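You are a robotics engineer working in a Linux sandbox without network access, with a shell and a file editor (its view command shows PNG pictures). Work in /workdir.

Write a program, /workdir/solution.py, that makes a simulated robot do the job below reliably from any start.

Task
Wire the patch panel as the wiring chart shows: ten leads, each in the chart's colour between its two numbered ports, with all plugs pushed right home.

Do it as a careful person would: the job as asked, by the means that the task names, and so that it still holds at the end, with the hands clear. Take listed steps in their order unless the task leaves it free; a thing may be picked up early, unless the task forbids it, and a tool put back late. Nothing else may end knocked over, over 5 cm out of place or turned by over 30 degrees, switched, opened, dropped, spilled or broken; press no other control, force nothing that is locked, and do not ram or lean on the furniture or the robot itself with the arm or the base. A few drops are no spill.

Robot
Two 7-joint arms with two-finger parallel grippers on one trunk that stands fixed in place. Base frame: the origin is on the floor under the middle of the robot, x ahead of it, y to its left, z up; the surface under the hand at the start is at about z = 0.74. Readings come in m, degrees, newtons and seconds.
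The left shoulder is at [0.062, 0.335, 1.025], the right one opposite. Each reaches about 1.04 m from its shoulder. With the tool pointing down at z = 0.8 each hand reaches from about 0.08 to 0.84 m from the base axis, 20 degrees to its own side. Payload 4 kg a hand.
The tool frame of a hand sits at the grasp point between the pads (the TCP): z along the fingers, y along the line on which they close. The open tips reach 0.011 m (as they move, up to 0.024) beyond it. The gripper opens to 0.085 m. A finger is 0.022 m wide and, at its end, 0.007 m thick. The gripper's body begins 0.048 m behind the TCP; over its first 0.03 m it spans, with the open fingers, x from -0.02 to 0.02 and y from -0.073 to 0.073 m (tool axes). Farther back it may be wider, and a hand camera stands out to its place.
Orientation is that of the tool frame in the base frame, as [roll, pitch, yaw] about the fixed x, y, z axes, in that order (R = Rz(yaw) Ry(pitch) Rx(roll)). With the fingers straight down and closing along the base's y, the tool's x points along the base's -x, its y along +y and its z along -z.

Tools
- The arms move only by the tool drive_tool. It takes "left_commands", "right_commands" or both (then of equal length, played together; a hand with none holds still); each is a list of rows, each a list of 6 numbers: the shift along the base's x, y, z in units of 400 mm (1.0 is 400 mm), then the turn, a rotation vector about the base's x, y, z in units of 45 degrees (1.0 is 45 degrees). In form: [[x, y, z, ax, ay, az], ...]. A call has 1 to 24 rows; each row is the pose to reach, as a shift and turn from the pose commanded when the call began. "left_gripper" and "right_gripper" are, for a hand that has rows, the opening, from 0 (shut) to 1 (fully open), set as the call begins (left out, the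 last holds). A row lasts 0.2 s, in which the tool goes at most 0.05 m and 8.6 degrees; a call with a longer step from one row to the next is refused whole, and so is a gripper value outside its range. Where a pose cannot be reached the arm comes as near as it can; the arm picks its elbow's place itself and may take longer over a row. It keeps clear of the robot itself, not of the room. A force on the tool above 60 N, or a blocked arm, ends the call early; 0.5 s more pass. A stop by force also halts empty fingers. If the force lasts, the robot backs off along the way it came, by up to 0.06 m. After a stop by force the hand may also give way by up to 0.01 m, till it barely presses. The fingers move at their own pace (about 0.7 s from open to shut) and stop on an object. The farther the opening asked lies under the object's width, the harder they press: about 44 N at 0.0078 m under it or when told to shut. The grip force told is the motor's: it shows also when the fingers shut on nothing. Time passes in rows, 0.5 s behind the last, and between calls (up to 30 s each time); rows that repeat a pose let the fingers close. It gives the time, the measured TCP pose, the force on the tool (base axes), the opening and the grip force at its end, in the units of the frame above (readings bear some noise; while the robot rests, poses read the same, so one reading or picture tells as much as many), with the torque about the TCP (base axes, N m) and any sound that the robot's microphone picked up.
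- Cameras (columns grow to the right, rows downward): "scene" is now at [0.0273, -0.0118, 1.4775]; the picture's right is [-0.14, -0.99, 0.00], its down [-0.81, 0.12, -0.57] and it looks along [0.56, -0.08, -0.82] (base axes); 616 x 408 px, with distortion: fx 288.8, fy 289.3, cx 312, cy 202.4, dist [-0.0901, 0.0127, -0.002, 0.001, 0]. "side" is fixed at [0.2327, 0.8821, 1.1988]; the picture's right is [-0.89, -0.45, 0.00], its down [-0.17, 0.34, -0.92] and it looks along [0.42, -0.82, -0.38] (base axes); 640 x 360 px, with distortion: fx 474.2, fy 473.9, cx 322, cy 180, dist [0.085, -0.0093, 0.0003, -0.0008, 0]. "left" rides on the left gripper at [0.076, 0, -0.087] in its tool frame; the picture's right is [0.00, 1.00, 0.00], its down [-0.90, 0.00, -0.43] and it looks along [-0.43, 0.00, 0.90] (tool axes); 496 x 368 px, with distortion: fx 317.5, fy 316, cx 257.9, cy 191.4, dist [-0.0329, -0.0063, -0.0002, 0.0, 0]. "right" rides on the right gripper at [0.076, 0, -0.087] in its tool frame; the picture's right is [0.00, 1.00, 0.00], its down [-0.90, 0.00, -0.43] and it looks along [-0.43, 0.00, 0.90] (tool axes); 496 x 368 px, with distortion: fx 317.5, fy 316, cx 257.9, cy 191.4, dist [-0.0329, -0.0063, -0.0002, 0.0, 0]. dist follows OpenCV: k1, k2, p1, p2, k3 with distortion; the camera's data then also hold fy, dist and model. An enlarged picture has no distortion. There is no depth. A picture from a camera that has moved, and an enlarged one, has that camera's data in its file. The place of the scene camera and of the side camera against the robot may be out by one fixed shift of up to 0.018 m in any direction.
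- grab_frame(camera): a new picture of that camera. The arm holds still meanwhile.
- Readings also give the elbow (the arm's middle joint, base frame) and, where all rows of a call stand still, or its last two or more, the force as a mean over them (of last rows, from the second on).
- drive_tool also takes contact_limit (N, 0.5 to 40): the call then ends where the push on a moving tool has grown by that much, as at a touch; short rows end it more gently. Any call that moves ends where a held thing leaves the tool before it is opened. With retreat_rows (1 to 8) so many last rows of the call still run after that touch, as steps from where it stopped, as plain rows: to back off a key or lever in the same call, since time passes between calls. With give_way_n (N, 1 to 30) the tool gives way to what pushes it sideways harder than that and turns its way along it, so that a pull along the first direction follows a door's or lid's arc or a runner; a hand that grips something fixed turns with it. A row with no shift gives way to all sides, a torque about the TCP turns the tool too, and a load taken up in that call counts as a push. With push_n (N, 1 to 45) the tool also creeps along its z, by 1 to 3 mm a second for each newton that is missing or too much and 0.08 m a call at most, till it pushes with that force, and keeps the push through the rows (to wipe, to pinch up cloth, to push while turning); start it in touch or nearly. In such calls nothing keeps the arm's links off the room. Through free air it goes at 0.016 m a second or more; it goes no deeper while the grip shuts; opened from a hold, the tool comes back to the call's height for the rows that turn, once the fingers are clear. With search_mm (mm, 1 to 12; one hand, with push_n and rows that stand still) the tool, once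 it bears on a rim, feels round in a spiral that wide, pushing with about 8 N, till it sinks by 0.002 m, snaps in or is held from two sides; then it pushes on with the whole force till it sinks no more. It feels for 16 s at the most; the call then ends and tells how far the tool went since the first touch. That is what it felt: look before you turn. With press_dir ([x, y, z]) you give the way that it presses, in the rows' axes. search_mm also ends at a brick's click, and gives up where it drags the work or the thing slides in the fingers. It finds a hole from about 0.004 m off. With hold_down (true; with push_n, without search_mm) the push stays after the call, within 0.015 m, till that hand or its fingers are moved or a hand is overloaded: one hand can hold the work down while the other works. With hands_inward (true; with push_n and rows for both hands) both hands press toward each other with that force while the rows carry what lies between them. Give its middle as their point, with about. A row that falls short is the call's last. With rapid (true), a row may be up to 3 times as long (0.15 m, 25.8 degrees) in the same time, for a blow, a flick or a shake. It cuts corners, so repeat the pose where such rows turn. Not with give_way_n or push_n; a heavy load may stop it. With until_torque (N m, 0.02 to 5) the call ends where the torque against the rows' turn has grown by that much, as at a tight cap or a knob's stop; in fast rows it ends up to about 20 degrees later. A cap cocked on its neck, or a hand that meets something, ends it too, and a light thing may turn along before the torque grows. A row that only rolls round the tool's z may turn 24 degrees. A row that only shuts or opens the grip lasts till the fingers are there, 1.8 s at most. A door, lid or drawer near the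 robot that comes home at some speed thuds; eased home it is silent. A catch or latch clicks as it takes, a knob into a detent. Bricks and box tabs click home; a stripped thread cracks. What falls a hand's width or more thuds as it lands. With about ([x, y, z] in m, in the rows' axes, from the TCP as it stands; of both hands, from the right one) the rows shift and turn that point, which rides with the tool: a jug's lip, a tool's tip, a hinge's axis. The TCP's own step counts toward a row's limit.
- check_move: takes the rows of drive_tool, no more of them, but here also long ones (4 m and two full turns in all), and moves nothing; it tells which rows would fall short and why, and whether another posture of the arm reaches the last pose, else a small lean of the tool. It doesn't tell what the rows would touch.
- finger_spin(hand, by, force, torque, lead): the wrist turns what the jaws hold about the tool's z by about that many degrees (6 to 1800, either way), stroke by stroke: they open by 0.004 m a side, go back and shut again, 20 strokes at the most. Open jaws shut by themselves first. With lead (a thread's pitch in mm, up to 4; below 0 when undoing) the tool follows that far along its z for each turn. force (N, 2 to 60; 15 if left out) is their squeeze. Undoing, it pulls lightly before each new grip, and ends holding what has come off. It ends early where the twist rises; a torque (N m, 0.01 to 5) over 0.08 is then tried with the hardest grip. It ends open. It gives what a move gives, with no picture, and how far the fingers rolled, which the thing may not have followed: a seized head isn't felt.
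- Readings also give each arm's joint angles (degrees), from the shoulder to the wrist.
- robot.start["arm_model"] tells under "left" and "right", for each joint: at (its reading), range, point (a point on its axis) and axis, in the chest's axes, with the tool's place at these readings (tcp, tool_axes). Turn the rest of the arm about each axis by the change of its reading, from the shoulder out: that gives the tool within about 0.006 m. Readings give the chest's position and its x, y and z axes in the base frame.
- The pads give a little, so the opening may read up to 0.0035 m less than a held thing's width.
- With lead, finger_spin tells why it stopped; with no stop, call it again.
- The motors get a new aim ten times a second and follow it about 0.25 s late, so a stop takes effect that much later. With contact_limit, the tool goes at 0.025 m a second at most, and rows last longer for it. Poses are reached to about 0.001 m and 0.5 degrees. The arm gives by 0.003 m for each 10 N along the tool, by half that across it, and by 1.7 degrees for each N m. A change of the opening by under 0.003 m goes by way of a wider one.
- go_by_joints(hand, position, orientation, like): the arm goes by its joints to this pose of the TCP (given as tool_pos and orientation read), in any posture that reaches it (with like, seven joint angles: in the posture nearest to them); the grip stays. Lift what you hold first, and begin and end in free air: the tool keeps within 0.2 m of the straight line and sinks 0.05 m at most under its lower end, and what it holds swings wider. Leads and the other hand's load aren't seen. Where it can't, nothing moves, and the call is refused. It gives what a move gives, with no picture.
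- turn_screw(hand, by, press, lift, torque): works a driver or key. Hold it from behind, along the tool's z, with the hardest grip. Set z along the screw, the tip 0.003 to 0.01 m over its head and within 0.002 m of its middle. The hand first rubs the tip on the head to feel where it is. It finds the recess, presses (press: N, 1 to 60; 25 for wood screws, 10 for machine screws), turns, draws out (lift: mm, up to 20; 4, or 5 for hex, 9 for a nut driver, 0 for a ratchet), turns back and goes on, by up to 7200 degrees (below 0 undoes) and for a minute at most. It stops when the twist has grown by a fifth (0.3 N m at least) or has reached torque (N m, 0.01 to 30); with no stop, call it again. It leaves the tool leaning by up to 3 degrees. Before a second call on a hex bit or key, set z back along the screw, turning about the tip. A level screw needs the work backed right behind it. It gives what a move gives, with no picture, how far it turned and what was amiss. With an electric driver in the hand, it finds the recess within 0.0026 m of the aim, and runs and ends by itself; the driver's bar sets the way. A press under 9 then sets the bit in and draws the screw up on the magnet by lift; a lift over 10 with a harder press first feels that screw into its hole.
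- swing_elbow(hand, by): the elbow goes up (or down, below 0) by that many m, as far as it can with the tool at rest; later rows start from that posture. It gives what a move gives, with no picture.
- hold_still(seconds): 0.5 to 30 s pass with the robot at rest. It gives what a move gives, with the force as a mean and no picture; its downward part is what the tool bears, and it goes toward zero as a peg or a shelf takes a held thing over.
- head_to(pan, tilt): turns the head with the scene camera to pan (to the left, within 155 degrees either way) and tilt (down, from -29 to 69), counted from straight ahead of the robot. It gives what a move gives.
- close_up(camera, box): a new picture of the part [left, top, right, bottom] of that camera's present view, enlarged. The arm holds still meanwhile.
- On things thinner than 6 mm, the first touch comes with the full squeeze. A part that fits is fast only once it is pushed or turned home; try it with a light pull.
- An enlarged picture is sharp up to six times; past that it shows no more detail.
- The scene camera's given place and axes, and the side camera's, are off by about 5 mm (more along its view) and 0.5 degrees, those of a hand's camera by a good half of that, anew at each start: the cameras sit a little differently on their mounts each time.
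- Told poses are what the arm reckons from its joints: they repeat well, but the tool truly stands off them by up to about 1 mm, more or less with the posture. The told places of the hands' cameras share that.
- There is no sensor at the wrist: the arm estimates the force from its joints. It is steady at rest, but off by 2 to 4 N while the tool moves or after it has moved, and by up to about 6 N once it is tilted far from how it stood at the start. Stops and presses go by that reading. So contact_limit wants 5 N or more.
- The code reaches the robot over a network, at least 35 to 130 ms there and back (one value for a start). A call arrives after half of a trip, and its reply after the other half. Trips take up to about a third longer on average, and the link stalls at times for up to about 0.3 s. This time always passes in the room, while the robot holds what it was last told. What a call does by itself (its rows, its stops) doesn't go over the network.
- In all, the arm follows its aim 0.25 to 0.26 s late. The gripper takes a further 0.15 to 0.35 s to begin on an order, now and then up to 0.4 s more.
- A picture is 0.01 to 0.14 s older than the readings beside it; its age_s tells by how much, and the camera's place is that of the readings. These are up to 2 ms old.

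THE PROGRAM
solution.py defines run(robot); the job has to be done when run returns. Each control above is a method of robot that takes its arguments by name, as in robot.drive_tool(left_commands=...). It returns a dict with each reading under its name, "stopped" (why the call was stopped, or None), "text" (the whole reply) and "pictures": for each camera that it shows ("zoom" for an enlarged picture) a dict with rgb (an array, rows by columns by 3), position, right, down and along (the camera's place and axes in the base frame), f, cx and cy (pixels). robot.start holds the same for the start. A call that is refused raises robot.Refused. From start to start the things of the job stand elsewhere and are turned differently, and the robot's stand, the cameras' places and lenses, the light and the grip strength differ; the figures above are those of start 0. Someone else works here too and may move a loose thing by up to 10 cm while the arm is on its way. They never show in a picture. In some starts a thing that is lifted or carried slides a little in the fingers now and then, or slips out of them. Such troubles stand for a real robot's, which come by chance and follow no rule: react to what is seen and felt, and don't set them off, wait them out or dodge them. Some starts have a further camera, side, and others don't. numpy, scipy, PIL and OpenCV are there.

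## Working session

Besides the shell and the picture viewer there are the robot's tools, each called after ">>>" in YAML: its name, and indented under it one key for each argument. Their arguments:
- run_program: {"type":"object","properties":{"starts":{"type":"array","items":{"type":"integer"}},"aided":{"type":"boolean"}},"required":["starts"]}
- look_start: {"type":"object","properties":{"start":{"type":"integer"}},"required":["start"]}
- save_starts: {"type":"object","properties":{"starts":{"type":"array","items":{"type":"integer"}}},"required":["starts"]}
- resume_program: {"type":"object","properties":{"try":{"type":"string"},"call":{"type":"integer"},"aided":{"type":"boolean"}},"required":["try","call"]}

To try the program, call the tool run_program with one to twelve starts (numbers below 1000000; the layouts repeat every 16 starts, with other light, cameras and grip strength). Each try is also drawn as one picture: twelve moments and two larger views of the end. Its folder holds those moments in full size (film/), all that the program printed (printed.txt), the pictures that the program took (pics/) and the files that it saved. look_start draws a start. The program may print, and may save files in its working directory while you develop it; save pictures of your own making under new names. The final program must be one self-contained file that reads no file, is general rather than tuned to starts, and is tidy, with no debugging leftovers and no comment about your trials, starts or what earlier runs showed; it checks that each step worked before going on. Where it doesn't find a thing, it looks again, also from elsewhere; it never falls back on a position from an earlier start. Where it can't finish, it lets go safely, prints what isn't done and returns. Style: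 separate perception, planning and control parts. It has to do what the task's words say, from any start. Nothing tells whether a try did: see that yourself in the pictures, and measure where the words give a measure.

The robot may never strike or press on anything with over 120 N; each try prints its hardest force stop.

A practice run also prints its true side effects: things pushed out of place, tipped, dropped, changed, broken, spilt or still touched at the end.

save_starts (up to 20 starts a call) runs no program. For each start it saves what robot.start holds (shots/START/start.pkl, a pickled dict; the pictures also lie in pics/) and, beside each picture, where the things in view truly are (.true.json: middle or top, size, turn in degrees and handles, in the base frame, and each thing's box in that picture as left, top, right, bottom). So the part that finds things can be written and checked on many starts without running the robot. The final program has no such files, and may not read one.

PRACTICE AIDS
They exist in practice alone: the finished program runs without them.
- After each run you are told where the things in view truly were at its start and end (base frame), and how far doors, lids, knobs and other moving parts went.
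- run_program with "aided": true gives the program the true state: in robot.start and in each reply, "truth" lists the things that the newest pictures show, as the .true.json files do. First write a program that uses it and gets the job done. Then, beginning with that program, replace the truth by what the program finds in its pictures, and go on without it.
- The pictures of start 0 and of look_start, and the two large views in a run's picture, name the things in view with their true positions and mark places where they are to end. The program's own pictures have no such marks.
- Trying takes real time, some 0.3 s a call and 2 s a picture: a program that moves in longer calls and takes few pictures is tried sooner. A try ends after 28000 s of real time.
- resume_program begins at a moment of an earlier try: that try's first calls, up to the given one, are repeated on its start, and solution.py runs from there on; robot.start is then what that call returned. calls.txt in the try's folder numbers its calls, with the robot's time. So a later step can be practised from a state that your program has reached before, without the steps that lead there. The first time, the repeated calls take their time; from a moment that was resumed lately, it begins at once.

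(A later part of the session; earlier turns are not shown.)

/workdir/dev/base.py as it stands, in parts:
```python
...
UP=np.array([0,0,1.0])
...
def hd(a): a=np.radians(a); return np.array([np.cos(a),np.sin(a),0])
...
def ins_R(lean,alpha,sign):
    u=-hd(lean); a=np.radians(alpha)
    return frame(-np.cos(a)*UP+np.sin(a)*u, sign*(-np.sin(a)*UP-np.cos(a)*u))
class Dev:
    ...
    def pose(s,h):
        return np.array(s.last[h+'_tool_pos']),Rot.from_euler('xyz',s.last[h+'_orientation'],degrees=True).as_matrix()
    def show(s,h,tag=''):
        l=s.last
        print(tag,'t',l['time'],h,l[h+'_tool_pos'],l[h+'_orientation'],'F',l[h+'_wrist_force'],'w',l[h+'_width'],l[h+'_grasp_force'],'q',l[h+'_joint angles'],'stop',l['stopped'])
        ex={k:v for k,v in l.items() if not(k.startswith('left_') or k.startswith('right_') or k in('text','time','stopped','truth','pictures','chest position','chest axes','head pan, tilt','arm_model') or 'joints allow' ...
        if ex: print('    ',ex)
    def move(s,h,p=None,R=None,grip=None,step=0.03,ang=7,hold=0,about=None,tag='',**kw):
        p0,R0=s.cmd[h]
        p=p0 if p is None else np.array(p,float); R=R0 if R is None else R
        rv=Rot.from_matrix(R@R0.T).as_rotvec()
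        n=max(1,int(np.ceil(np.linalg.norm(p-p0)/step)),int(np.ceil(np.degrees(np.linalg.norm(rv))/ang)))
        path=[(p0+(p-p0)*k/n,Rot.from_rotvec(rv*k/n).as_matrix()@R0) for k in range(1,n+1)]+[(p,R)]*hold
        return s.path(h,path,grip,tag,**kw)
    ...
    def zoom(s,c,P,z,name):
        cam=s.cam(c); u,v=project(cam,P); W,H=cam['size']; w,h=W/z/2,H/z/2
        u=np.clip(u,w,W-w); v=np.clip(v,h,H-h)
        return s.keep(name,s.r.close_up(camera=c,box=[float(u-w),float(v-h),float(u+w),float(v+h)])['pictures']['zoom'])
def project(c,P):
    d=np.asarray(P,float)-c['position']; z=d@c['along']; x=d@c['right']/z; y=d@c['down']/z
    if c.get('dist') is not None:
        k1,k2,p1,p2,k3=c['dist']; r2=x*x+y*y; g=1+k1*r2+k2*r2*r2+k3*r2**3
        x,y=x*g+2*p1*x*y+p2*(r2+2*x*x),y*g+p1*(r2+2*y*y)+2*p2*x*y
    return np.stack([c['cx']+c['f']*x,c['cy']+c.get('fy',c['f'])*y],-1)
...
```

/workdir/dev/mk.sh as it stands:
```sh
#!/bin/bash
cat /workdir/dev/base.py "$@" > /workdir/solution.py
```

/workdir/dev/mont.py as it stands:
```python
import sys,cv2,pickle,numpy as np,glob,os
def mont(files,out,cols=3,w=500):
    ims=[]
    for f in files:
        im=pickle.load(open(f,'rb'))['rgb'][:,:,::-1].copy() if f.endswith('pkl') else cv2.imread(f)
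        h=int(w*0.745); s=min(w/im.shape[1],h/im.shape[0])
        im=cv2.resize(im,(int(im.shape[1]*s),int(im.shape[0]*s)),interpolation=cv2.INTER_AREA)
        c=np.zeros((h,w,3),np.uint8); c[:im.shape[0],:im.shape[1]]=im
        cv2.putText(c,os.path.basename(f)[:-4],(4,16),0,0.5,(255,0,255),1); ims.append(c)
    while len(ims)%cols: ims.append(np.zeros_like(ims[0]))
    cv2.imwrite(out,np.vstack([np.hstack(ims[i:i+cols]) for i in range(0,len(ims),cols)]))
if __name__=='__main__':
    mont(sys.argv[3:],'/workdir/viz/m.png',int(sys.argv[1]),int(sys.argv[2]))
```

>>> run_program:
  starts: [0]

```text
start 0: the program ran to its end; ended at 24 s after 19 calls; force stops 0; side effects: pp blue1 lead b is still touched; picture: runs/004_start0/film.png
truly, at the start (base frame, m): red patch lead middle [0.598, -0.266, 0.743]; red plug middle [0.744, -0.276, 0.746], turned -97.0 degrees; red plug middle [0.454, -0.24, 0.746], turned -97.0 degrees; blue patch lead middle [0.638, 0.359, 0.743]; blue plug middle [0.781, 0.387, 0.746], turned -76.0 degrees; blue plug middle [0.498, 0.316, 0.746], turned -76.0 degrees; yellow patch lead middle [0.577, -0.495, 0.743]; yellow plug middle [0.723, -0.488, 0.746], turned -91.0 degrees; yellow plug middle [0.431, -0.485, 0.746], turned -91.0 degrees; black patch lead middle [0.597, 0.213, 0.743]; black plug middle [0.743, 0.215, 0.746], turned -86.0 degrees; black plug middle [0.452, 0.194, 0.746], turned -86.0 degrees; green patch lead middle [0.542, -0.364, 0.744]; green plug middle [0.662, -0.299, 0.746], turned -47.0 degrees; green plug middle [0.403, -0.351, 0.746], turned -103.0 degrees; red patch lead middle [0.649, 0.433, 0.743]
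truly, at the end (base frame, m): red patch lead middle [0.598, -0.266, 0.743]; red plug middle [0.744, -0.276, 0.746], turned -97.0 degrees; red plug middle [0.454, -0.24, 0.746], turned -97.0 degrees; blue patch lead middle [0.547, 0.25, 0.857]; blue plug middle [0.621, 0.295, 0.753], turned -52.0 degrees; blue plug middle [0.483, 0.26, 0.888], turned -164.0 degrees; yellow patch lead middle [0.577, -0.495, 0.743]; yellow plug middle [0.723, -0.488, 0.746], turned -91.0 degrees; yellow plug middle [0.431, -0.485, 0.746], turned -91.0 degrees; black patch lead middle [0.597, 0.213, 0.743]; black plug middle [0.743, 0.215, 0.746], turned -86.0 degrees; black plug middle [0.452, 0.194, 0.746], turned -86.0 degrees; green patch lead middle [0.542, -0.364, 0.744]; green plug middle [0.662, -0.299, 0.746], turned -47.0 degrees; green plug middle [0.403, -0.351, 0.746], turned -103.0 degrees; red patch lead middle [0.649, 0.433, 0.743]
joints t 8.7 left [0.4802, 0.3201, 0.9501] [-179.8, 30.1, 14.2] F [1.3, -1.1, -0.4] w 0.0851 0.0 q [-8.0, 42.5, -9.9, 70.3, -0.8, 96.9, -15.2] stop None
 t 10.3 left [0.5102, 0.3187, 0.8163] [179.9, 30.0, 14.0] F [1.4, -3.0, 1.3] w 0.0341 0.0 q [-6.8, 55.5, -8.5, 70.2, 0.1, 83.9, -13.9] stop None
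 t 11.4 left [0.5097, 0.319, 0.7748] [-180.0, 29.9, 14.0] F [0.8, -1.6, 0.9] w 0.0341 0.0 q [-6.6, 59.0, -8.1, 71.1, 0.3, 79.4, -13.5] stop None
touch t 13.4 left [0.51, 0.3187, 0.7654] [-180.0, 29.9, 14.1] F [-1.0, -2.1, 4.7] w 0.0341 0.5 q [-6.6, 59.8, -8.0, 71.2, 0.3, 78.4, -13.5] stop None
 t 14.9 left [0.5099, 0.3186, 0.7667] [179.9, 29.8, 14.0] F [0.4, -1.5, 0.7] w 0.0341 0.0 q [-6.6, 59.7, -8.0, 71.3, 0.3, 78.4, -13.4] stop None
shut t 16.3 left [0.5099, 0.3187, 0.7667] [-180.0, 29.8, 14.1] F [1.2, -0.8, 0.1] w 0.0121 44.0 q [-6.6, 59.7, -8.0, 71.3, 0.3, 78.4, -13.5] stop None
 t 18.3 left [0.5102, 0.319, 0.8654] [179.9, 29.8, 14.0] F [1.6, -3.4, -0.3] w 0.0121 43.9 q [-6.7, 51.4, -8.3, 68.5, -0.6, 89.4, -14.1] stop None
 t 23.2 left [0.4798, 0.2799, 0.9001] [179.7, -60.1, -79.5] F [-0.9, -2.3, -1.3] w 0.0121 43.8 q [-68.0, 65.9, -65.7, 108.6, -4.1, 42.5, 101.6] stop None
```

```bash
cd /workdir; python3 dev/mont.py 3 560 $(ls -d runs/* | tail -1)/b*.pkl
```

```text
(no output)
```

View /workdir/viz/m.png

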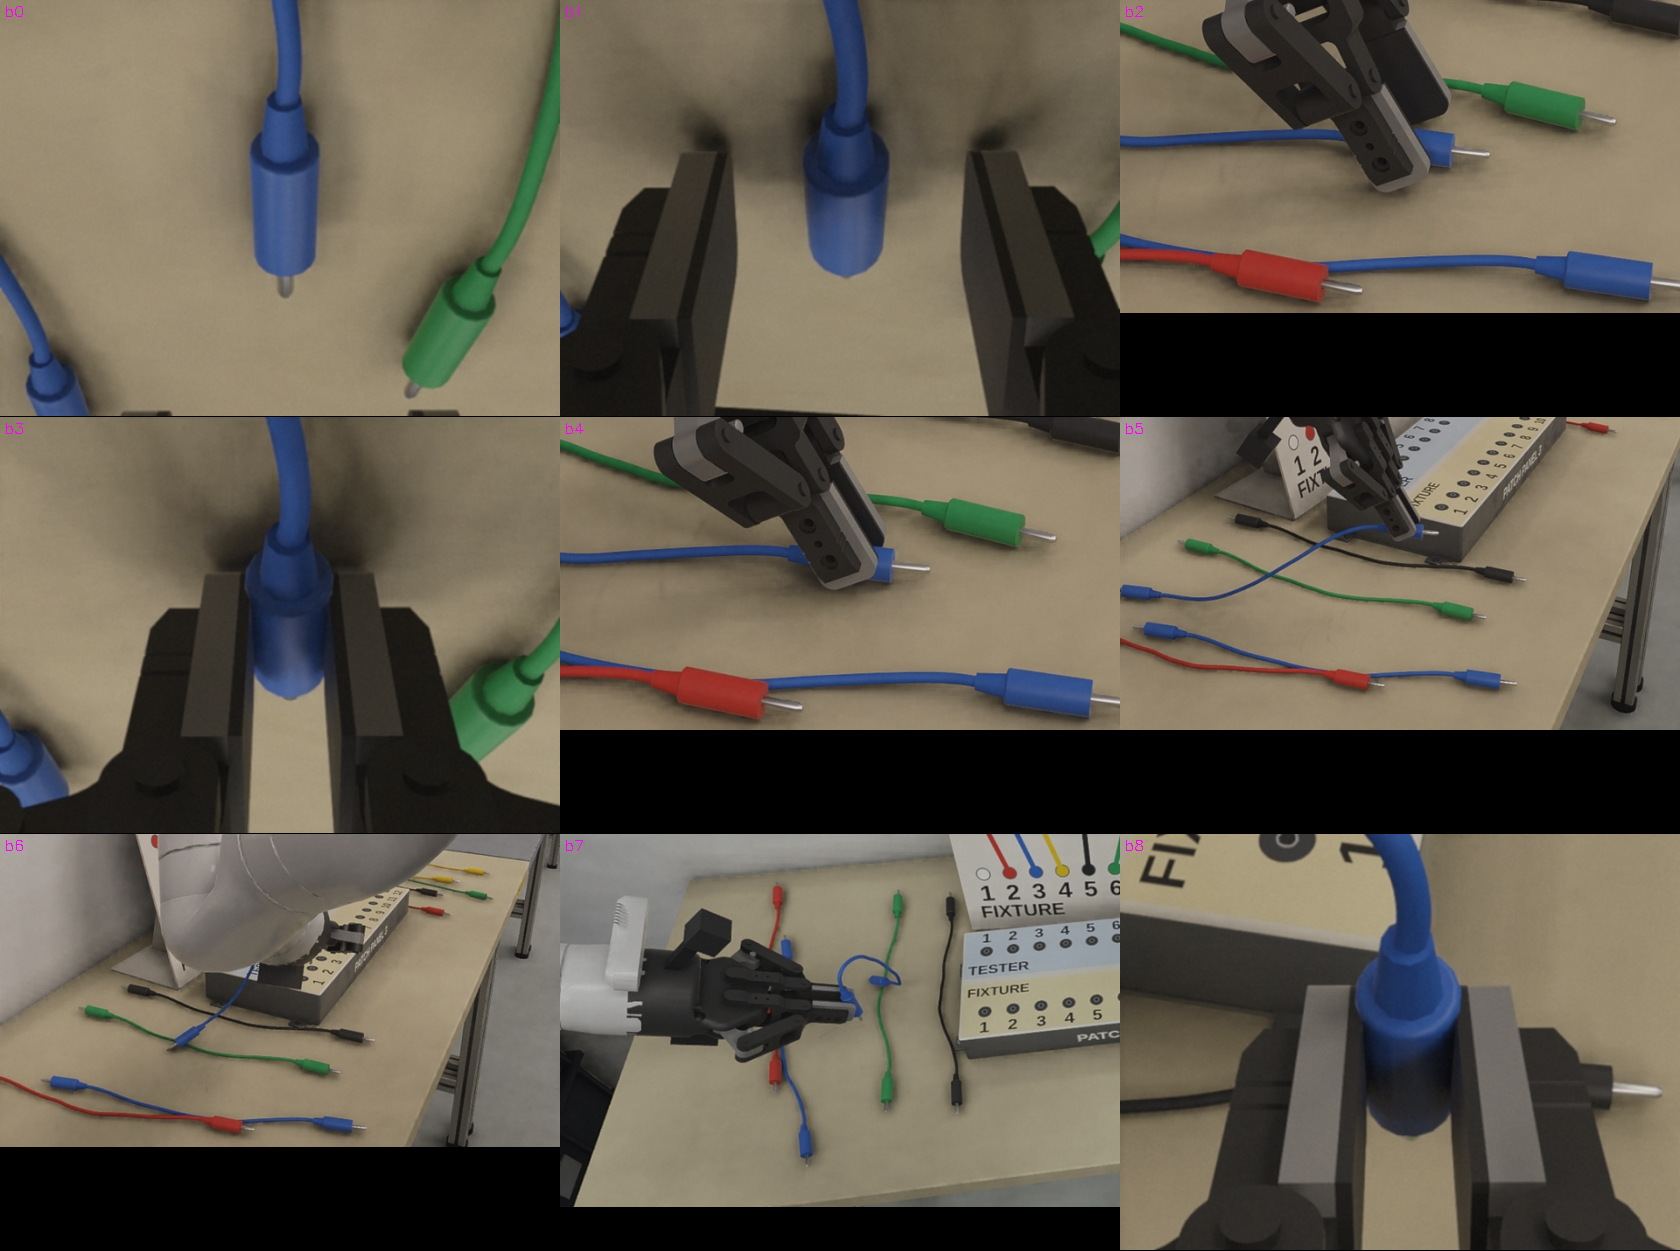

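```bash
cd /workdir/dev; python3 - <<'E'
from base import *
import json,glob
zs=set()
for i in range(16):
    for f in glob.glob(f'/workdir/shots/{i}/pics/*.true.json'):
        for t in json.load(open(f))['things']:
            if 'plug' in t['name']: zs.add((i,t['centre'][2],tuple(t['size'])))
print(sorted(zs))
def ortho(c,x0,x1,y0,y1,z,res):
    xs=np.arange(x1,x0,-res); ys=np.arange(y1,y0,-res)
    X,Y=np.meshgrid(xs,ys,indexing='ij'); P=np.stack([X,Y,np.full_like(X,z)],-1)
    uv=project(c,P).astype(np.float32)
    return cv2.remap(c['rgb'],uv[...,0],uv[...,1],cv2.INTER_LINEAR),xs,ys
for n in ('a0','a1','a2','a3'):
    c=pickle.load(open(f'/workdir/runs/003_start0/{n}.pkl','rb'))
    im,xs,ys=ortho(c,0.5,0.645,-0.22,0.18,0.79,0.0005)
    g=cv2.cvtColor(im,cv2.COLOR_RGB2GRAY)
    m=((g<0.6*np.median(g[g>0]))&(g>0)).astype(np.uint8); m=cv2.morphologyEx(m,cv2.MORPH_CLOSE,np.ones((7,7)))
    n_,l,st,ce=cv2.connectedComponentsWithStats(m)
    P=np.array([[xs[0]-c_[1]*.0005,ys[0]-c_[0]*.0005,s[2]/2,s[3]/2] for s,c_ in zip(st,ce) if 560<s[4]<900 and abs(s[2]-s[3])<5])
    P=P[np.lexsort((-P[:,1],P[:,0]>0.57))]
    print(n,c['position'],P[:3].ravel(),P[P[:,0]<0.57][-1], P[P[:,0]>0.57][[0,-1]].ravel())
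E
```

```text
[(0, 0.746, (0.012, 0.012, 0.052)), (1, 0.746, (0.012, 0.012, 0.052)), (2, 0.746, (0.012, 0.012, 0.052)), (3, 0.746, (0.012, 0.012, 0.052)), (4, 0.746, (0.012, 0.012, 0.052)), (5, 0.746, (0.012, 0.012, 0.052)), (6, 0.746, (0.012, 0.012, 0.052)), (7, 0.746, (0.012, 0.012, 0.052)), (8, 0.746, (0.012, 0.012, 0.052)), (9, 0.746, (0.012, 0.012, 0.052)), (10, 0.746, (0.012, 0.012, 0.052)), (11, 0.746, (0.012, 0.012, 0.052)), (12, 0.746, (0.012, 0.012, 0.052)), (13, 0.746, (0.012, 0.012, 0.052)), (14, 0.746, (0.012, 0.012, 0.052)), (15, 0.746, (0.012, 0.012, 0.052)), (15, 0.749, (0.012, 0.012, 0.052))]
a0 [0.4109 0.0002 1.0716] [ 0.5314  0.1536 13.5    13.5     0.5315  0.0911 13.5    13.5     0.5315  0.0598 13.5    13.5   ] [ 0.5322 -0.1909 13.5    13.5   ] [ 0.6195  0.1538 13.5    13.5     0.6204 -0.1596 13.5    14.    ]
a1 [ 0.4108 -0.      1.0715] [ 0.5316  0.1538 14.     14.5     0.5317  0.1226 13.5    14.      0.5318  0.0913 14.     14.    ] [ 0.5326 -0.1596 14.     14.    ] [ 0.6198  0.1542 14.     14.      0.621  -0.191  14.     13.5   ]
a2 [0.4151 0.1196 0.9262] [ 0.5294  0.156  14.     14.      0.5295  0.1254 13.5    13.5     0.5297  0.0946 14.     13.5   ] [ 0.5301  0.0022 14.     13.5   ] [ 0.6161  0.1563 14.     13.      0.6161  0.1563 14.     13.    ]
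a3 [0.5184 0.1606 0.9915] [ 0.5339  0.0943 14.     14.      0.534   0.0632 14.     14.      0.534   0.032  13.5    13.5   ] [ 0.534   0.0008 13.5    13.5   ] [ 0.6212  0.1256 14.     14.      0.6216 -0.0925 13.5    13.5   ]
```

```bash
cd /workdir/dev; cat > ba.py <<'E'
from base import *
from scipy.optimize import least_squares
def detect(c,P,r=0.007):
    # centre of the dark disc near P, by rectified patch
    res=0.0002; n=55
    g=(np.arange(-n,n+1)*res); X,Y=np.meshgrid(g,g,indexing='ij'); P=P.copy()
    for it in range(3):
        Q=P+np.stack([X,Y,0*X],-1); uv=project(c,Q).astype(np.float32)
        H,W=c['rgb'].shape[:2]
        if uv.min()<0 or uv[...,0].max()>W-1 or uv[...,1].max()>H-1: return None
        im=cv2.remap(c['rgb'].astype(np.float32).mean(2),uv[...,0],uv[...,1],cv2.INTER_LINEAR)
        hi=np.percentile(im,85); lo=np.percentile(im,10)
        m=(im<(hi+lo)/2).astype(np.uint8); cs,_=cv2.findContours(m,cv2.RETR_EXTERNAL,cv2.CHAIN_APPROX_NONE)
        if not cs: return None
        k=max(cs,key=cv2.contourArea); M=cv2.moments(k)
        if M['m00']==0: return None
        P[0]+=(M['m01']/M['m00']-n)*res; P[1]+=(M['m10']/M['m00']-n)*res
    rr=np.sqrt(M['m00']/np.pi)*res
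    if abs(rr-r)>0.0008: return None
    return project(c,P)
def grid(x):
    e=hd(np.degrees(x[3])); f=np.array([e[1],-e[0],0])
    return np.array([[x[:3]+e*x[5]*(r-0.5)+f*x[4]*(i-5.5) for i in range(12)] for r in range(2)]).reshape(-1,3)
def corr(c,y):
    M=np.column_stack([c['right'],c['down'],c['along']]); c=dict(c)
    c['position']=c['position']+M@y[:3]; M=M@Rot.from_rotvec(y[3:]).as_matrix()
    c['right'],c['down'],c['along']=M.T; return c
if __name__=='__main__':
  x0=np.array([0.578,-0.019,0.785,0,0.032,0.09]); obs=[]
  for n in ('a0','a1','a2','a3','a5'):
    c=pickle.load(open(f'/workdir/runs/003_start0/{n}.pkl','rb'))
    D=[(i,detect(c,P)) for i,P in enumerate(grid(x0))]; D=[d for d in D if d[1] is not None]
    obs.append((c,[d[0] for d in D],np.array([d[1] for d in D]))); print(n,len(D))
  def res(x):
    G=grid(x); return np.concatenate([(project(corr(c,x[6:]),G[i])-uv).ravel() for c,i,uv in obs]+[x[6:9]/0.003*0.2,x[9:]/0.005*0.2])
  r=least_squares(res,np.r_[x0,np.zeros(6)],loss='soft_l1',f_scale=0.3,x_scale=0.001); print(r.x.round(5).tolist(),np.std(r.fun)); print(grid(r.x)[[0,1,2,3,4,11,12,13,23]])
E
python3 ba.py
```

```text
a0 24
a1 23
a2 14
a3 20
a5 18
[0.579, -0.01907, 0.78558, 0.00141, 0.03202, 0.09003, -0.00103, 0.00083, -0.0015, 0.00129, 0.00192, 0.00186] 0.6354031265003295
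[[ 0.5337  0.157   0.7856]
 [ 0.5338  0.1249  0.7856]
 [ 0.5338  0.0929  0.7856]
 [ 0.5339  0.0609  0.7856]
 [ 0.5339  0.0289  0.7856]
 [ 0.5342 -0.1952  0.7856]
 [ 0.6238  0.1571  0.7856]
 [ 0.6238  0.1251  0.7856]
 [ 0.6243 -0.1951  0.7856]]
```

```bash
cd /workdir/dev; cat > e3.py <<'E'
def run(robot):
    d=Dev(robot); h='left'
    R=ins_R(100,60,-1); d.cmd[h]=(d.cmd[h][0],R)
    tip=np.array([0.0036,-0.0206,-0.038])
    d.move(h,np.array([0.40,0.13,1.0])-tip,hold=4)
    d.zoom('side',[0.4,0.13,0.92],1.5,'c0')
    d.move(h,np.array([0.41,0.13,0.90])-tip,hold=1)
    d.zoom('side',[0.42,0.13,0.85],2,'c1')
    S=np.array([0.5338,0.0929,0.7855])
    d.move(h,S+UP*0.03-tip,hold=1)
    d.move(h,S+UP*0.004-tip,hold=2)
    d.zoom('side',[0.47,0.1,0.8],2.5,'c2')
    d.zoom('scene',S+UP*0.01,6,'c3')
    p,_=d.pose(h)
    d.zoom(h,p+R[:,2]*0.025,3,'c4')
    for k in range(8):
        d.move(h,d.cmd[h][0]-UP*0.003,hold=2,tag='down')
        if d.last[h+'_wrist_force'][2]>30: break
    d.zoom('scene',S+UP*0.01,6,'c5')
    d.zoom(h,p+R[:,2]*0.025,3,'c6')
E
./mk.sh e3.py
```

```text
(no output)
```

>>> resume_program:
  try: "004_start0"
  call: 19

```text
start 0: the program ran to its end; ended at 42 s after 21 calls; force stops 0; side effects: pp blue1 lead b is still touched; picture: runs/005_start0/film.png
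truly, at the start (base frame, m): red patch lead middle [0.598, -0.266, 0.743]; red plug middle [0.744, -0.276, 0.746], turned -97.0 degrees; red plug middle [0.454, -0.24, 0.746], turned -97.0 degrees; blue patch lead middle [0.638, 0.359, 0.743]; blue plug middle [0.781, 0.387, 0.746], turned -76.0 degrees; blue plug middle [0.498, 0.316, 0.746], turned -76.0 degrees; yellow patch lead middle [0.577, -0.495, 0.743]; yellow plug middle [0.723, -0.488, 0.746], turned -91.0 degrees; yellow plug middle [0.431, -0.485, 0.746], turned -91.0 degrees; black patch lead middle [0.597, 0.213, 0.743]; black plug middle [0.743, 0.215, 0.746], turned -86.0 degrees; black plug middle [0.452, 0.194, 0.746], turned -86.0 degrees; green patch lead middle [0.542, -0.364, 0.744]; green plug middle [0.662, -0.299, 0.746], turned -47.0 degrees; green plug middle [0.403, -0.351, 0.746], turned -103.0 degrees; red patch lead middle [0.649, 0.433, 0.743]
truly, at the end (base frame, m): red patch lead middle [0.598, -0.266, 0.743]; red plug middle [0.744, -0.276, 0.746], turned -97.0 degrees; red plug middle [0.454, -0.24, 0.746], turned -97.0 degrees; blue patch lead middle [0.541, 0.088, 0.804]; blue plug middle [0.448, 0.131, 0.755], turned -116.0 degrees; blue plug middle [0.533, 0.092, 0.799], turned -164.0 degrees; yellow patch lead middle [0.577, -0.495, 0.743]; yellow plug middle [0.723, -0.488, 0.746], turned -91.0 degrees; yellow plug middle [0.431, -0.485, 0.746], turned -91.0 degrees; black patch lead middle [0.597, 0.213, 0.743]; black plug middle [0.743, 0.215, 0.746], turned -86.0 degrees; black plug middle [0.452, 0.194, 0.746], turned -86.0 degrees; green patch lead middle [0.542, -0.364, 0.744]; green plug middle [0.662, -0.299, 0.746], turned -47.0 degrees; green plug middle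 [0.403, -0.351, 0.746], turned -103.0 degrees; red patch lead middle [0.649, 0.433, 0.743]
 t 26.5 left [0.3967, 0.151, 1.0376] [179.7, -60.1, -79.5] F [-3.2, -3.5, -1.2] w 0.0121 43.6 q [-71.2, 46.8, -87.7, 124.9, -19.1, 31.7, 88.8] stop None
 t 28.3 left [0.4068, 0.1507, 0.9374] [179.7, -59.9, -79.7] F [-3.6, -4.3, -0.2] w 0.0121 44.0 q [-61.9, 59.3, -74.5, 129.6, -11.6, 18.2, 95.6] stop None
 t 30.4 left [0.5303, 0.1138, 0.8528] [179.7, -59.9, -79.7] F [-1.7, -5.1, 0.3] w 0.0121 43.7 q [-43.8, 71.7, -63.1, 109.4, -6.3, 18.6, 96.9] stop None
 t 31.6 left [0.5306, 0.1138, 0.8274] [179.7, -59.9, -79.7] F [-3.4, -1.9, 0.0] w 0.0121 43.9 q [-43.1, 74.6, -61.1, 109.0, -7.2, 17.2, 100.6] stop None
down t 33.2 left [0.5307, 0.1138, 0.824] [179.7, -59.9, -79.7] F [-2.5, -4.3, -0.8] w 0.0121 43.5 q [-43.0, 75.0, -61.0, 108.9, -7.0, 17.1, 100.8] stop None
down t 34.4 left [0.5304, 0.113, 0.822] [179.7, -60.1, -79.8] F [-1.5, -6.3, 3.8] w 0.0121 44.0 q [-43.1, 75.5, -61.0, 108.8, -6.8, 17.0, 101.0] stop None
down t 35.6 left [0.5299, 0.1124, 0.8196] [179.7, -60.3, -79.8] F [-1.8, -7.1, 0.8] w 0.0121 43.7 q [-43.0, 76.0, -60.9, 108.8, -6.6, 16.8, 101.3] stop None
down t 36.8 left [0.5303, 0.1124, 0.8161] [179.5, -60.1, -79.7] F [-3.3, -4.8, 1.3] w 0.0121 43.2 q [-42.9, 76.3, -60.7, 108.6, -6.4, 16.8, 101.3] stop None
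down t 38.0 left [0.5299, 0.1125, 0.8143] [179.6, -60.4, -79.9] F [-4.7, -6.4, 3.9] w 0.0121 43.7 q [-43.0, 76.8, -60.7, 108.5, -6.2, 16.9, 101.6] stop None
down t 39.2 left [0.5298, 0.1126, 0.8136] [179.7, -60.4, -79.9] F [-4.2, -4.5, 6.1] w 0.0121 43.5 q [-43.0, 77.0, -60.7, 108.5, -6.1, 16.8, 101.6] stop None
down t 40.4 left [0.5299, 0.1128, 0.812] [179.7, -60.6, -79.9] F [-4.1, -4.4, 11.3] w 0.0121 43.4 q [-43.1, 77.4, -60.7, 108.4, -5.9, 16.8, 101.8] stop None
down t 41.6 left [0.5298, 0.1129, 0.8112] [179.8, -60.8, -80.0] F [-4.2, -3.4, 17.5] w 0.0121 43.5 q [-43.2, 77.7, -60.8, 108.4, -5.8, 16.8, 102.0] stop None
```

```bash
cd /workdir; python3 dev/mont.py 4 480 $(ls -d runs/* | tail -1)/c*.pkl
```

```text
(no output)
```

View /workdir/viz/m.png

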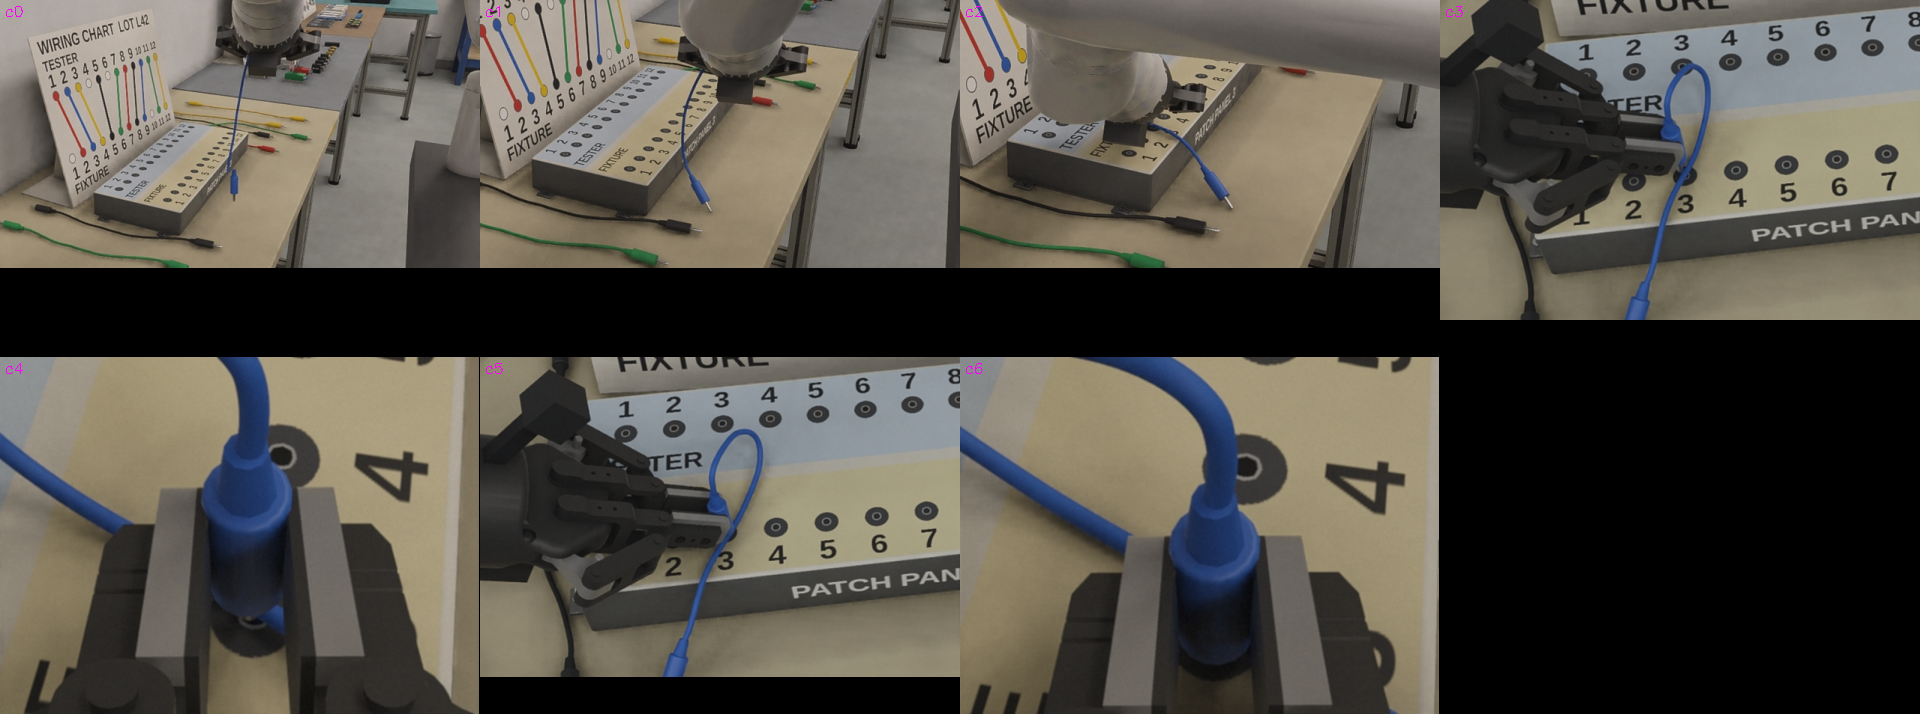

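```bash
cd /workdir/dev; tail -3 ../runs/005_start0/calls.txt; cat > e4.py <<'E'
def run(robot):
    d=Dev(robot); h='left'
    R=ins_R(100,60,-1); p=d.cmd[h][0]; d.cmd[h]=(p-UP*0.004,R)
    S=np.array([0.5338,0.0929,0.7855])
    def tr():
        r=robot.grab_frame(camera='scene'); print([ (t['centre'],t['foot_top_z'],t['tilt'],t['yaw']) for t in r['truth'] if t['name']=='blue plug'])
    for k in range(3):
        d.move(h,d.cmd[h][0]-UP*0.003,hold=2,tag='down'); tr()
    d.move(h,d.cmd[h][0]+UP*0.012,hold=2,tag='relax'); tr()
    for k in range(7):
        d.move(h,d.cmd[h][0]+UP*0.002,hold=2,tag='up')
    tr()
    d.move(h,push_n=25,hold=10,press_dir=[0,0,-1],tag='push'); tr(); print(d.last['text'])
    d.move(h,d.cmd[h][0]+UP*0.002,hold=2,tag='relax')
    d.move(h,grip=0.25,tag='open'); tr()
    d.move(h,d.cmd[h][0]-R[:,2]*0.05+UP*0.02,tag='back')
    d.zoom(h,S+UP*0.01,4,'d0')
    d.move(h,d.cmd[h][0]+[0,0.1,0.15],tag='back'); tr()
    d.zoom('side',S+UP*0.02,6,'d1')
    d.zoom('scene',S+UP*0.02,6,'d2')
E
./mk.sh e4.py; python3 - <<'E'
from base import *
ims=[]
for i in range(16):
    c=pickle.load(open(f'/workdir/shots/{i}/start.pkl','rb'))['pictures']['scene']
    xs=np.arange(0.9,0.2,-0.003); ys=np.arange(0.75,-0.65,-0.003)
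    X,Y=np.meshgrid(xs,ys,indexing='ij'); uv=project(c,np.stack([X,Y,0*X+0.74],-1)).astype(np.float32)
    im=cv2.remap(c['rgb'],uv[...,0],uv[...,1],cv2.INTER_LINEAR)[:,:,::-1].copy()
    for x in (0.3,0.4,0.5): cv2.line(im,(0,int((0.9-x)/0.003)),(466,int((0.9-x)/0.003)),(255,0,255),1)
    cv2.line(im,(250,0),(250,233),(255,0,255),1); cv2.putText(im,str(i),(3,15),0,0.5,(0,255,255),1)
    ims.append(im)
cv2.imwrite('/workdir/viz/o.png',np.vstack([np.hstack(ims[4*r:4*r+4]) for r in range(4)]))
E
```

```text
38 41.6 s drive_tool
39 41.7 s close_up
40 41.8 s close_up
```

View /workdir/viz/o.png

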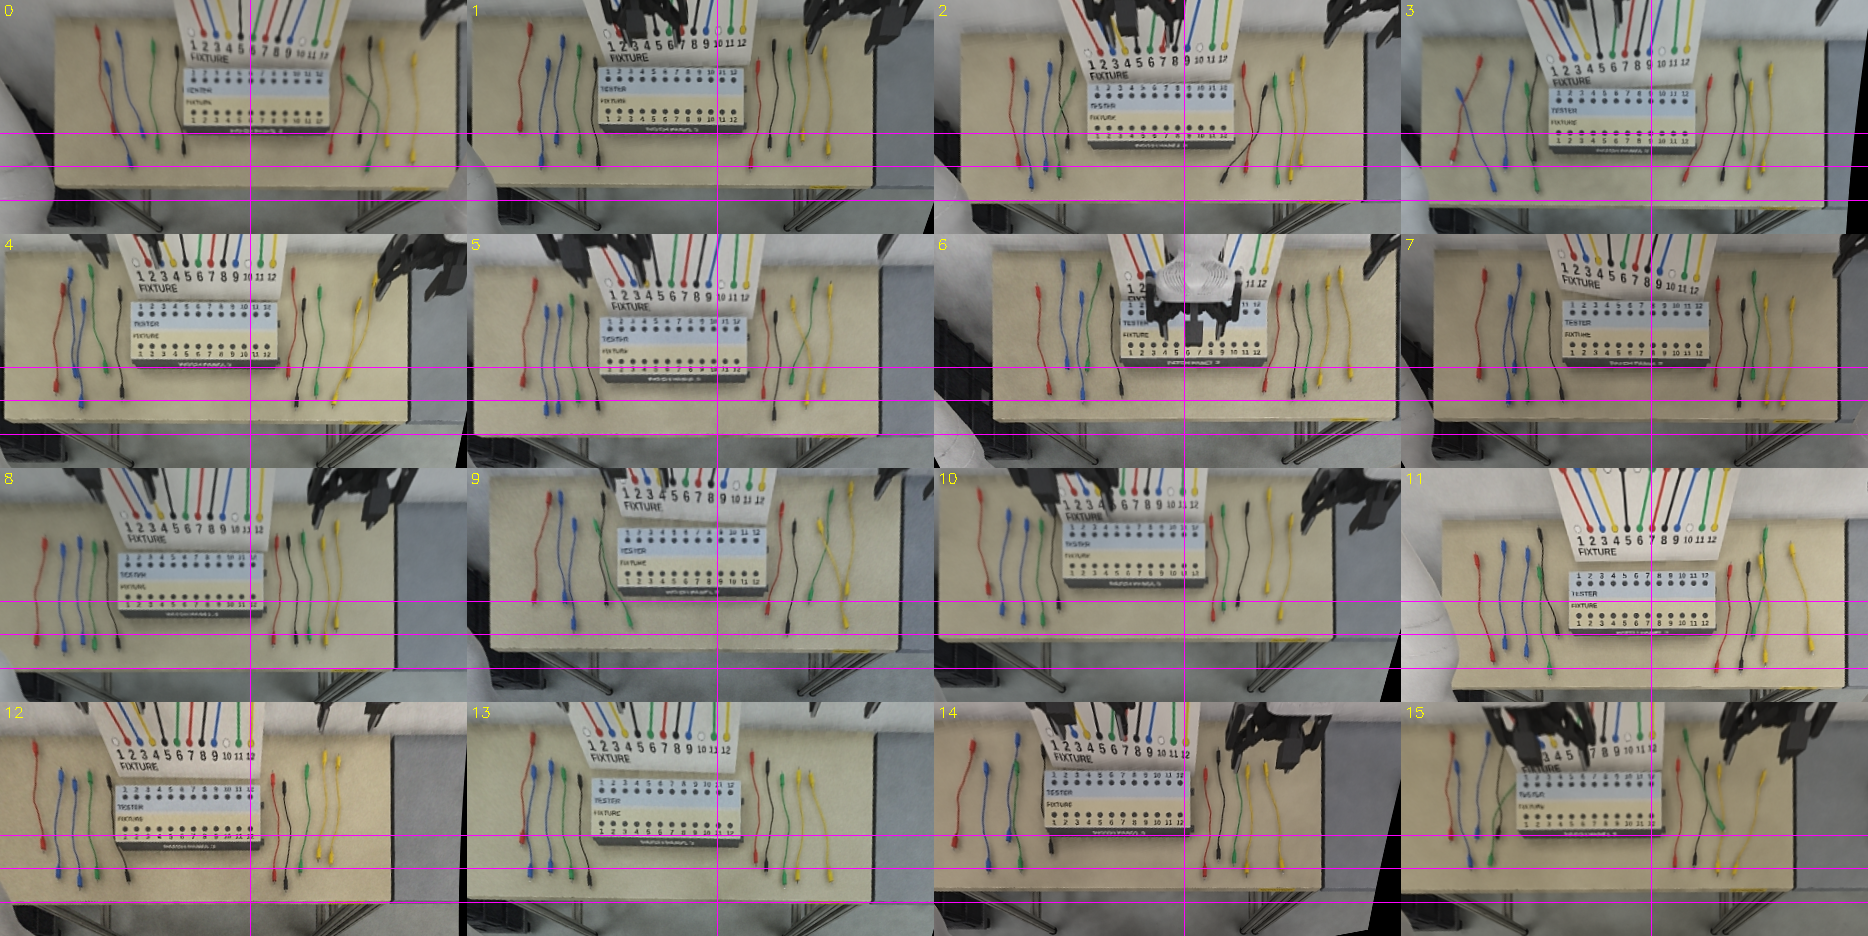

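>>> resume_program:
  try: "005_start0"
  call: 38
  aided: true

```text
start 0: the program ran to its end; ended at 66 s after 29 calls; force stops 0; side effects: none; picture: runs/006_start0/film.png
truly, at the start (base frame, m): red patch lead middle [0.598, -0.266, 0.743]; red plug middle [0.744, -0.276, 0.746], turned -97.0 degrees; red plug middle [0.454, -0.24, 0.746], turned -97.0 degrees; blue patch lead middle [0.638, 0.359, 0.743]; blue plug middle [0.781, 0.387, 0.746], turned -76.0 degrees; blue plug middle [0.498, 0.316, 0.746], turned -76.0 degrees; yellow patch lead middle [0.577, -0.495, 0.743]; yellow plug middle [0.723, -0.488, 0.746], turned -91.0 degrees; yellow plug middle [0.431, -0.485, 0.746], turned -91.0 degrees; black patch lead middle [0.597, 0.213, 0.743]; black plug middle [0.743, 0.215, 0.746], turned -86.0 degrees; black plug middle [0.452, 0.194, 0.746], turned -86.0 degrees; green patch lead middle [0.542, -0.364, 0.744]; green plug middle [0.662, -0.299, 0.746], turned -47.0 degrees; green plug middle [0.403, -0.351, 0.746], turned -103.0 degrees; red patch lead middle [0.649, 0.433, 0.743]
truly, at the end (base frame, m): red patch lead middle [0.598, -0.266, 0.743]; red plug middle [0.744, -0.276, 0.746], turned -97.0 degrees; red plug middle [0.454, -0.24, 0.746], turned -97.0 degrees; blue patch lead middle [0.541, 0.088, 0.804]; blue plug middle [0.449, 0.132, 0.755], turned -118.0 degrees; blue plug middle [0.533, 0.093, 0.8], turned -164.0 degrees; yellow patch lead middle [0.577, -0.495, 0.743]; yellow plug middle [0.723, -0.488, 0.746], turned -91.0 degrees; yellow plug middle [0.431, -0.485, 0.746], turned -91.0 degrees; black patch lead middle [0.597, 0.213, 0.743]; black plug middle [0.743, 0.215, 0.746], turned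 -86.0 degrees; black plug middle [0.452, 0.194, 0.746], turned -86.0 degrees; green patch lead middle [0.542, -0.364, 0.744]; green plug middle [0.662, -0.299, 0.746], turned -47.0 degrees; green plug middle [0.403, -0.351, 0.746], turned -103.0 degrees; red patch lead middle [0.649, 0.433, 0.743]
-79.5] F [-0.7, -7.0, -5.5] w 0.0121 43.6 q [-42.8, 76.6, -60.5, 108.7, -5.8, 16.3, 100.9] stop None
up t 54.0 left [0.5301, 0.1124, 0.8166] [179.3, -60.0, -79.5] F [-3.8, -7.1, -2.3] w 0.0121 44.1 q [-42.8, 76.1, -60.7, 108.6, -6.0, 16.9, 100.6] stop None
up t 55.2 left [0.5299, 0.1123, 0.8177] [179.6, -60.0, -79.6] F [-3.2, -6.9, -3.0] w 0.0121 44.0 q [-42.9, 76.0, -60.8, 108.9, -6.0, 16.6, 100.6] stop None
[([0.449, 0.131, 0.754], [0.735, 0.774], 58, -116.0), ([0.533, 0.092, 0.806], [0.78, 0.832], 1, -164.0)]
push t 58.1 left [0.5299, 0.1131, 0.81] [179.9, -61.3, -80.1] F [-5.7, -3.7, 24.8] w 0.0121 43.7 q [-43.6, 78.6, -61.1, 108.2, -5.0, 16.9, 101.9] stop None
[([0.449, 0.132, 0.755], [0.735, 0.775], 57, -118.0), ([0.533, 0.092, 0.799], [0.773, 0.825], 1, -164.0)]
time: 58.1
left_tool_pos: [0.5299, 0.1131, 0.81]
left_orientation: [179.9, -61.3, -80.1]
left_wrist_force: [-5.7, -3.7, 24.8]
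left_mean force: [-4.94, -3.72, 18.99]
left_torque: [-0.27, -0.35, 0.46]
left_width: 0.0121
left_grasp_force: 43.7
left_joint angles: [-43.6, 78.6, -61.1, 108.2, -5.0, 16.9, 101.9]
left_elbow: [0.352, 0.6199, 1.1141]
right_tool_pos: [0.5156, -0.3749, 1.0228]
right_orientation: [-180.0, 0.1, 179.8]
right_wrist_force: [-0.1, 2.5, -0.1]
right_mean force: [0.11, 3.06, -0.05]
right_torque: [-0.26, -0.01, -0.04]
right_width: 0.0851
right_grasp_force: 0.1
right_joint angles: [32.2, 29.8, 61.4, 85.4, -26.3, 80.4, -149.8]
right_elbow: [0.2459, -0.223, 1.3869]
left joints allow a turn about the tool's z of: [140.0, -330.0]
chest position: [-0.0003, -0.0001, 1.0246]
chest axes: [[1.0, 0.0, 0.0005], [0.0, 1.0, 0.0], [-0.0005, 0.0, 1.0]]
head pan, tilt: [-8.1, 55.2]
relax t 59.4 left [0.5299, 0.113, 0.81] [179.8, -61.1, -80.0] F [-4.9, -3.4, 21.2] w 0.0121 44.0 q [-43.5, 78.3, -61.0, 108.3, -5.0, 16.9, 101.7] stop None
open t 61.4 left [0.5299, 0.1131, 0.8108] [179.6, -61.2, -79.9] F [-1.8, -5.3, -0.4] w 0.0216 0.1 q [-43.6, 78.4, -61.1, 108.3, -4.9, 16.9, 101.6] stop None
[([0.449, 0.132, 0.755], [0.736, 0.774], 57, -118.0), ([0.533, 0.093, 0.8], [0.773, 0.826], 2, -164.0)]
back t 62.7 left [0.5233, 0.1565, 0.8455] [179.6, -60.0, -79.7] F [-2.7, -4.1, 0.5] w 0.0216 0.1 q [-49.3, 72.4, -62.3, 109.2, -5.3, 23.4, 99.7] stop None
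back t 65.0 left [0.5232, 0.2566, 0.9958] [179.6, -60.0, -79.7] F [-2.8, -3.6, 0.3] w 0.0216 0.1 q [-63.1, 57.4, -71.3, 99.3, -9.1, 50.4, 92.9] stop None
[([0.449, 0.132, 0.755], [0.736, 0.774], 57, -118.0), ([0.533, 0.093, 0.8], [0.773, 0.826], 2, -164.0)]
```

```bash
cd /workdir; r=$(ls -d runs/* | tail -1); cut -c1-170 $r/printed.txt | grep -v '^left_\|^right_\|chest\|head' | head -16; python3 dev/mont.py 3 500 $r/d*.pkl
```

```text
down t 42.8 left [0.5299, 0.1129, 0.8104] [179.8, -61.1, -80.0] F [-3.8, -3.3, 21.3] w 0.0121 44.4 q [-43.4, 78.2, -60.8, 108.3, -5.7, 16.9, 102.2] stop None
     {'heard': 'snap'}
[([0.448, 0.131, 0.755], [0.736, 0.774], 57, -118.0), ([0.533, 0.092, 0.799], [0.773, 0.825], 1, -164.0)]
down t 44.1 left [0.5299, 0.1131, 0.8103] [179.9, -61.4, -80.2] F [-4.4, -3.6, 26.9] w 0.0121 44.2 q [-43.5, 78.5, -61.0, 108.2, -5.5, 17.0, 102.4] stop None
[([0.448, 0.131, 0.755], [0.736, 0.774], 57, -118.0), ([0.533, 0.092, 0.799], [0.773, 0.825], 1, -164.0)]
down t 45.4 left [0.5298, 0.1132, 0.8102] [-179.9, -61.7, -80.4] F [-4.8, -2.5, 33.4] w 0.0121 44.2 q [-43.7, 78.9, -61.1, 108.2, -5.4, 17.1, 102.7] stop None
[([0.449, 0.131, 0.755], [0.736, 0.774], 57, -118.0), ([0.533, 0.092, 0.799], [0.773, 0.825], 1, -164.0)]
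relax t 46.7 left [0.5299, 0.1127, 0.8107] [179.8, -60.7, -79.9] F [-2.3, -6.2, 8.9] w 0.0121 43.6 q [-43.2, 77.7, -60.7, 108.6, -5.6, 16.4, 101.7] stop None
[([0.449, 0.131, 0.755], [0.736, 0.774], 57, -118.0), ([0.533, 0.092, 0.799], [0.773, 0.825], 1, -164.0)]
up t 48.0 left [0.53, 0.1126, 0.8109] [179.5, -60.5, -79.7] F [-4.0, -3.2, 6.5] w 0.0121 44.0 q [-43.0, 77.4, -60.6, 108.4, -5.7, 16.6, 101.5] stop None
up t 49.2 left [0.5302, 0.1123, 0.8112] [179.5, -60.3, -79.7] F [-4.0, -4.2, 2.6] w 0.0121 43.5 q [-42.9, 77.1, -60.5, 108.5, -5.8, 16.6, 101.3] stop None
up t 50.4 left [0.5301, 0.1123, 0.8116] [179.6, -60.2, -79.7] F [-2.5, -6.8, -1.1] w 0.0121 43.7 q [-42.9, 77.0, -60.6, 108.7, -5.8, 16.4, 101.3] stop None
up t 51.6 left [0.5299, 0.1124, 0.8121] [179.6, -60.1, -79.7] F [-2.2, -7.8, -2.1] w 0.0121 44.0 q [-42.8, 76.8, -60.5, 108.7, -5.8, 16.4, 101.1] stop None
up t 52.8 left [0.5299, 0.1124, 0.8125] [179.5, -59.9, -79.5] F [-0.7, -7.0, -5.5] w 0.0121 43.6 q [-42.8, 76.6, -60.5, 108.7, -5.8, 16.3, 100.9] stop None
up t 54.0 left [0.5301, 0.1124, 0.8166] [179.3, -60.0, -79.5] F [-3.8, -7.1, -2.3] w 0.0121 44.1 q [-42.8, 76.1, -60.7, 108.6, -6.0, 16.9, 100.6] stop None
up t 55.2 left [0.5299, 0.1123, 0.8177] [179.6, -60.0, -79.6] F [-3.2, -6.9, -3.0] w 0.0121 44.0 q [-42.9, 76.0, -60.8, 108.9, -6.0, 16.6, 100.6] stop None
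```

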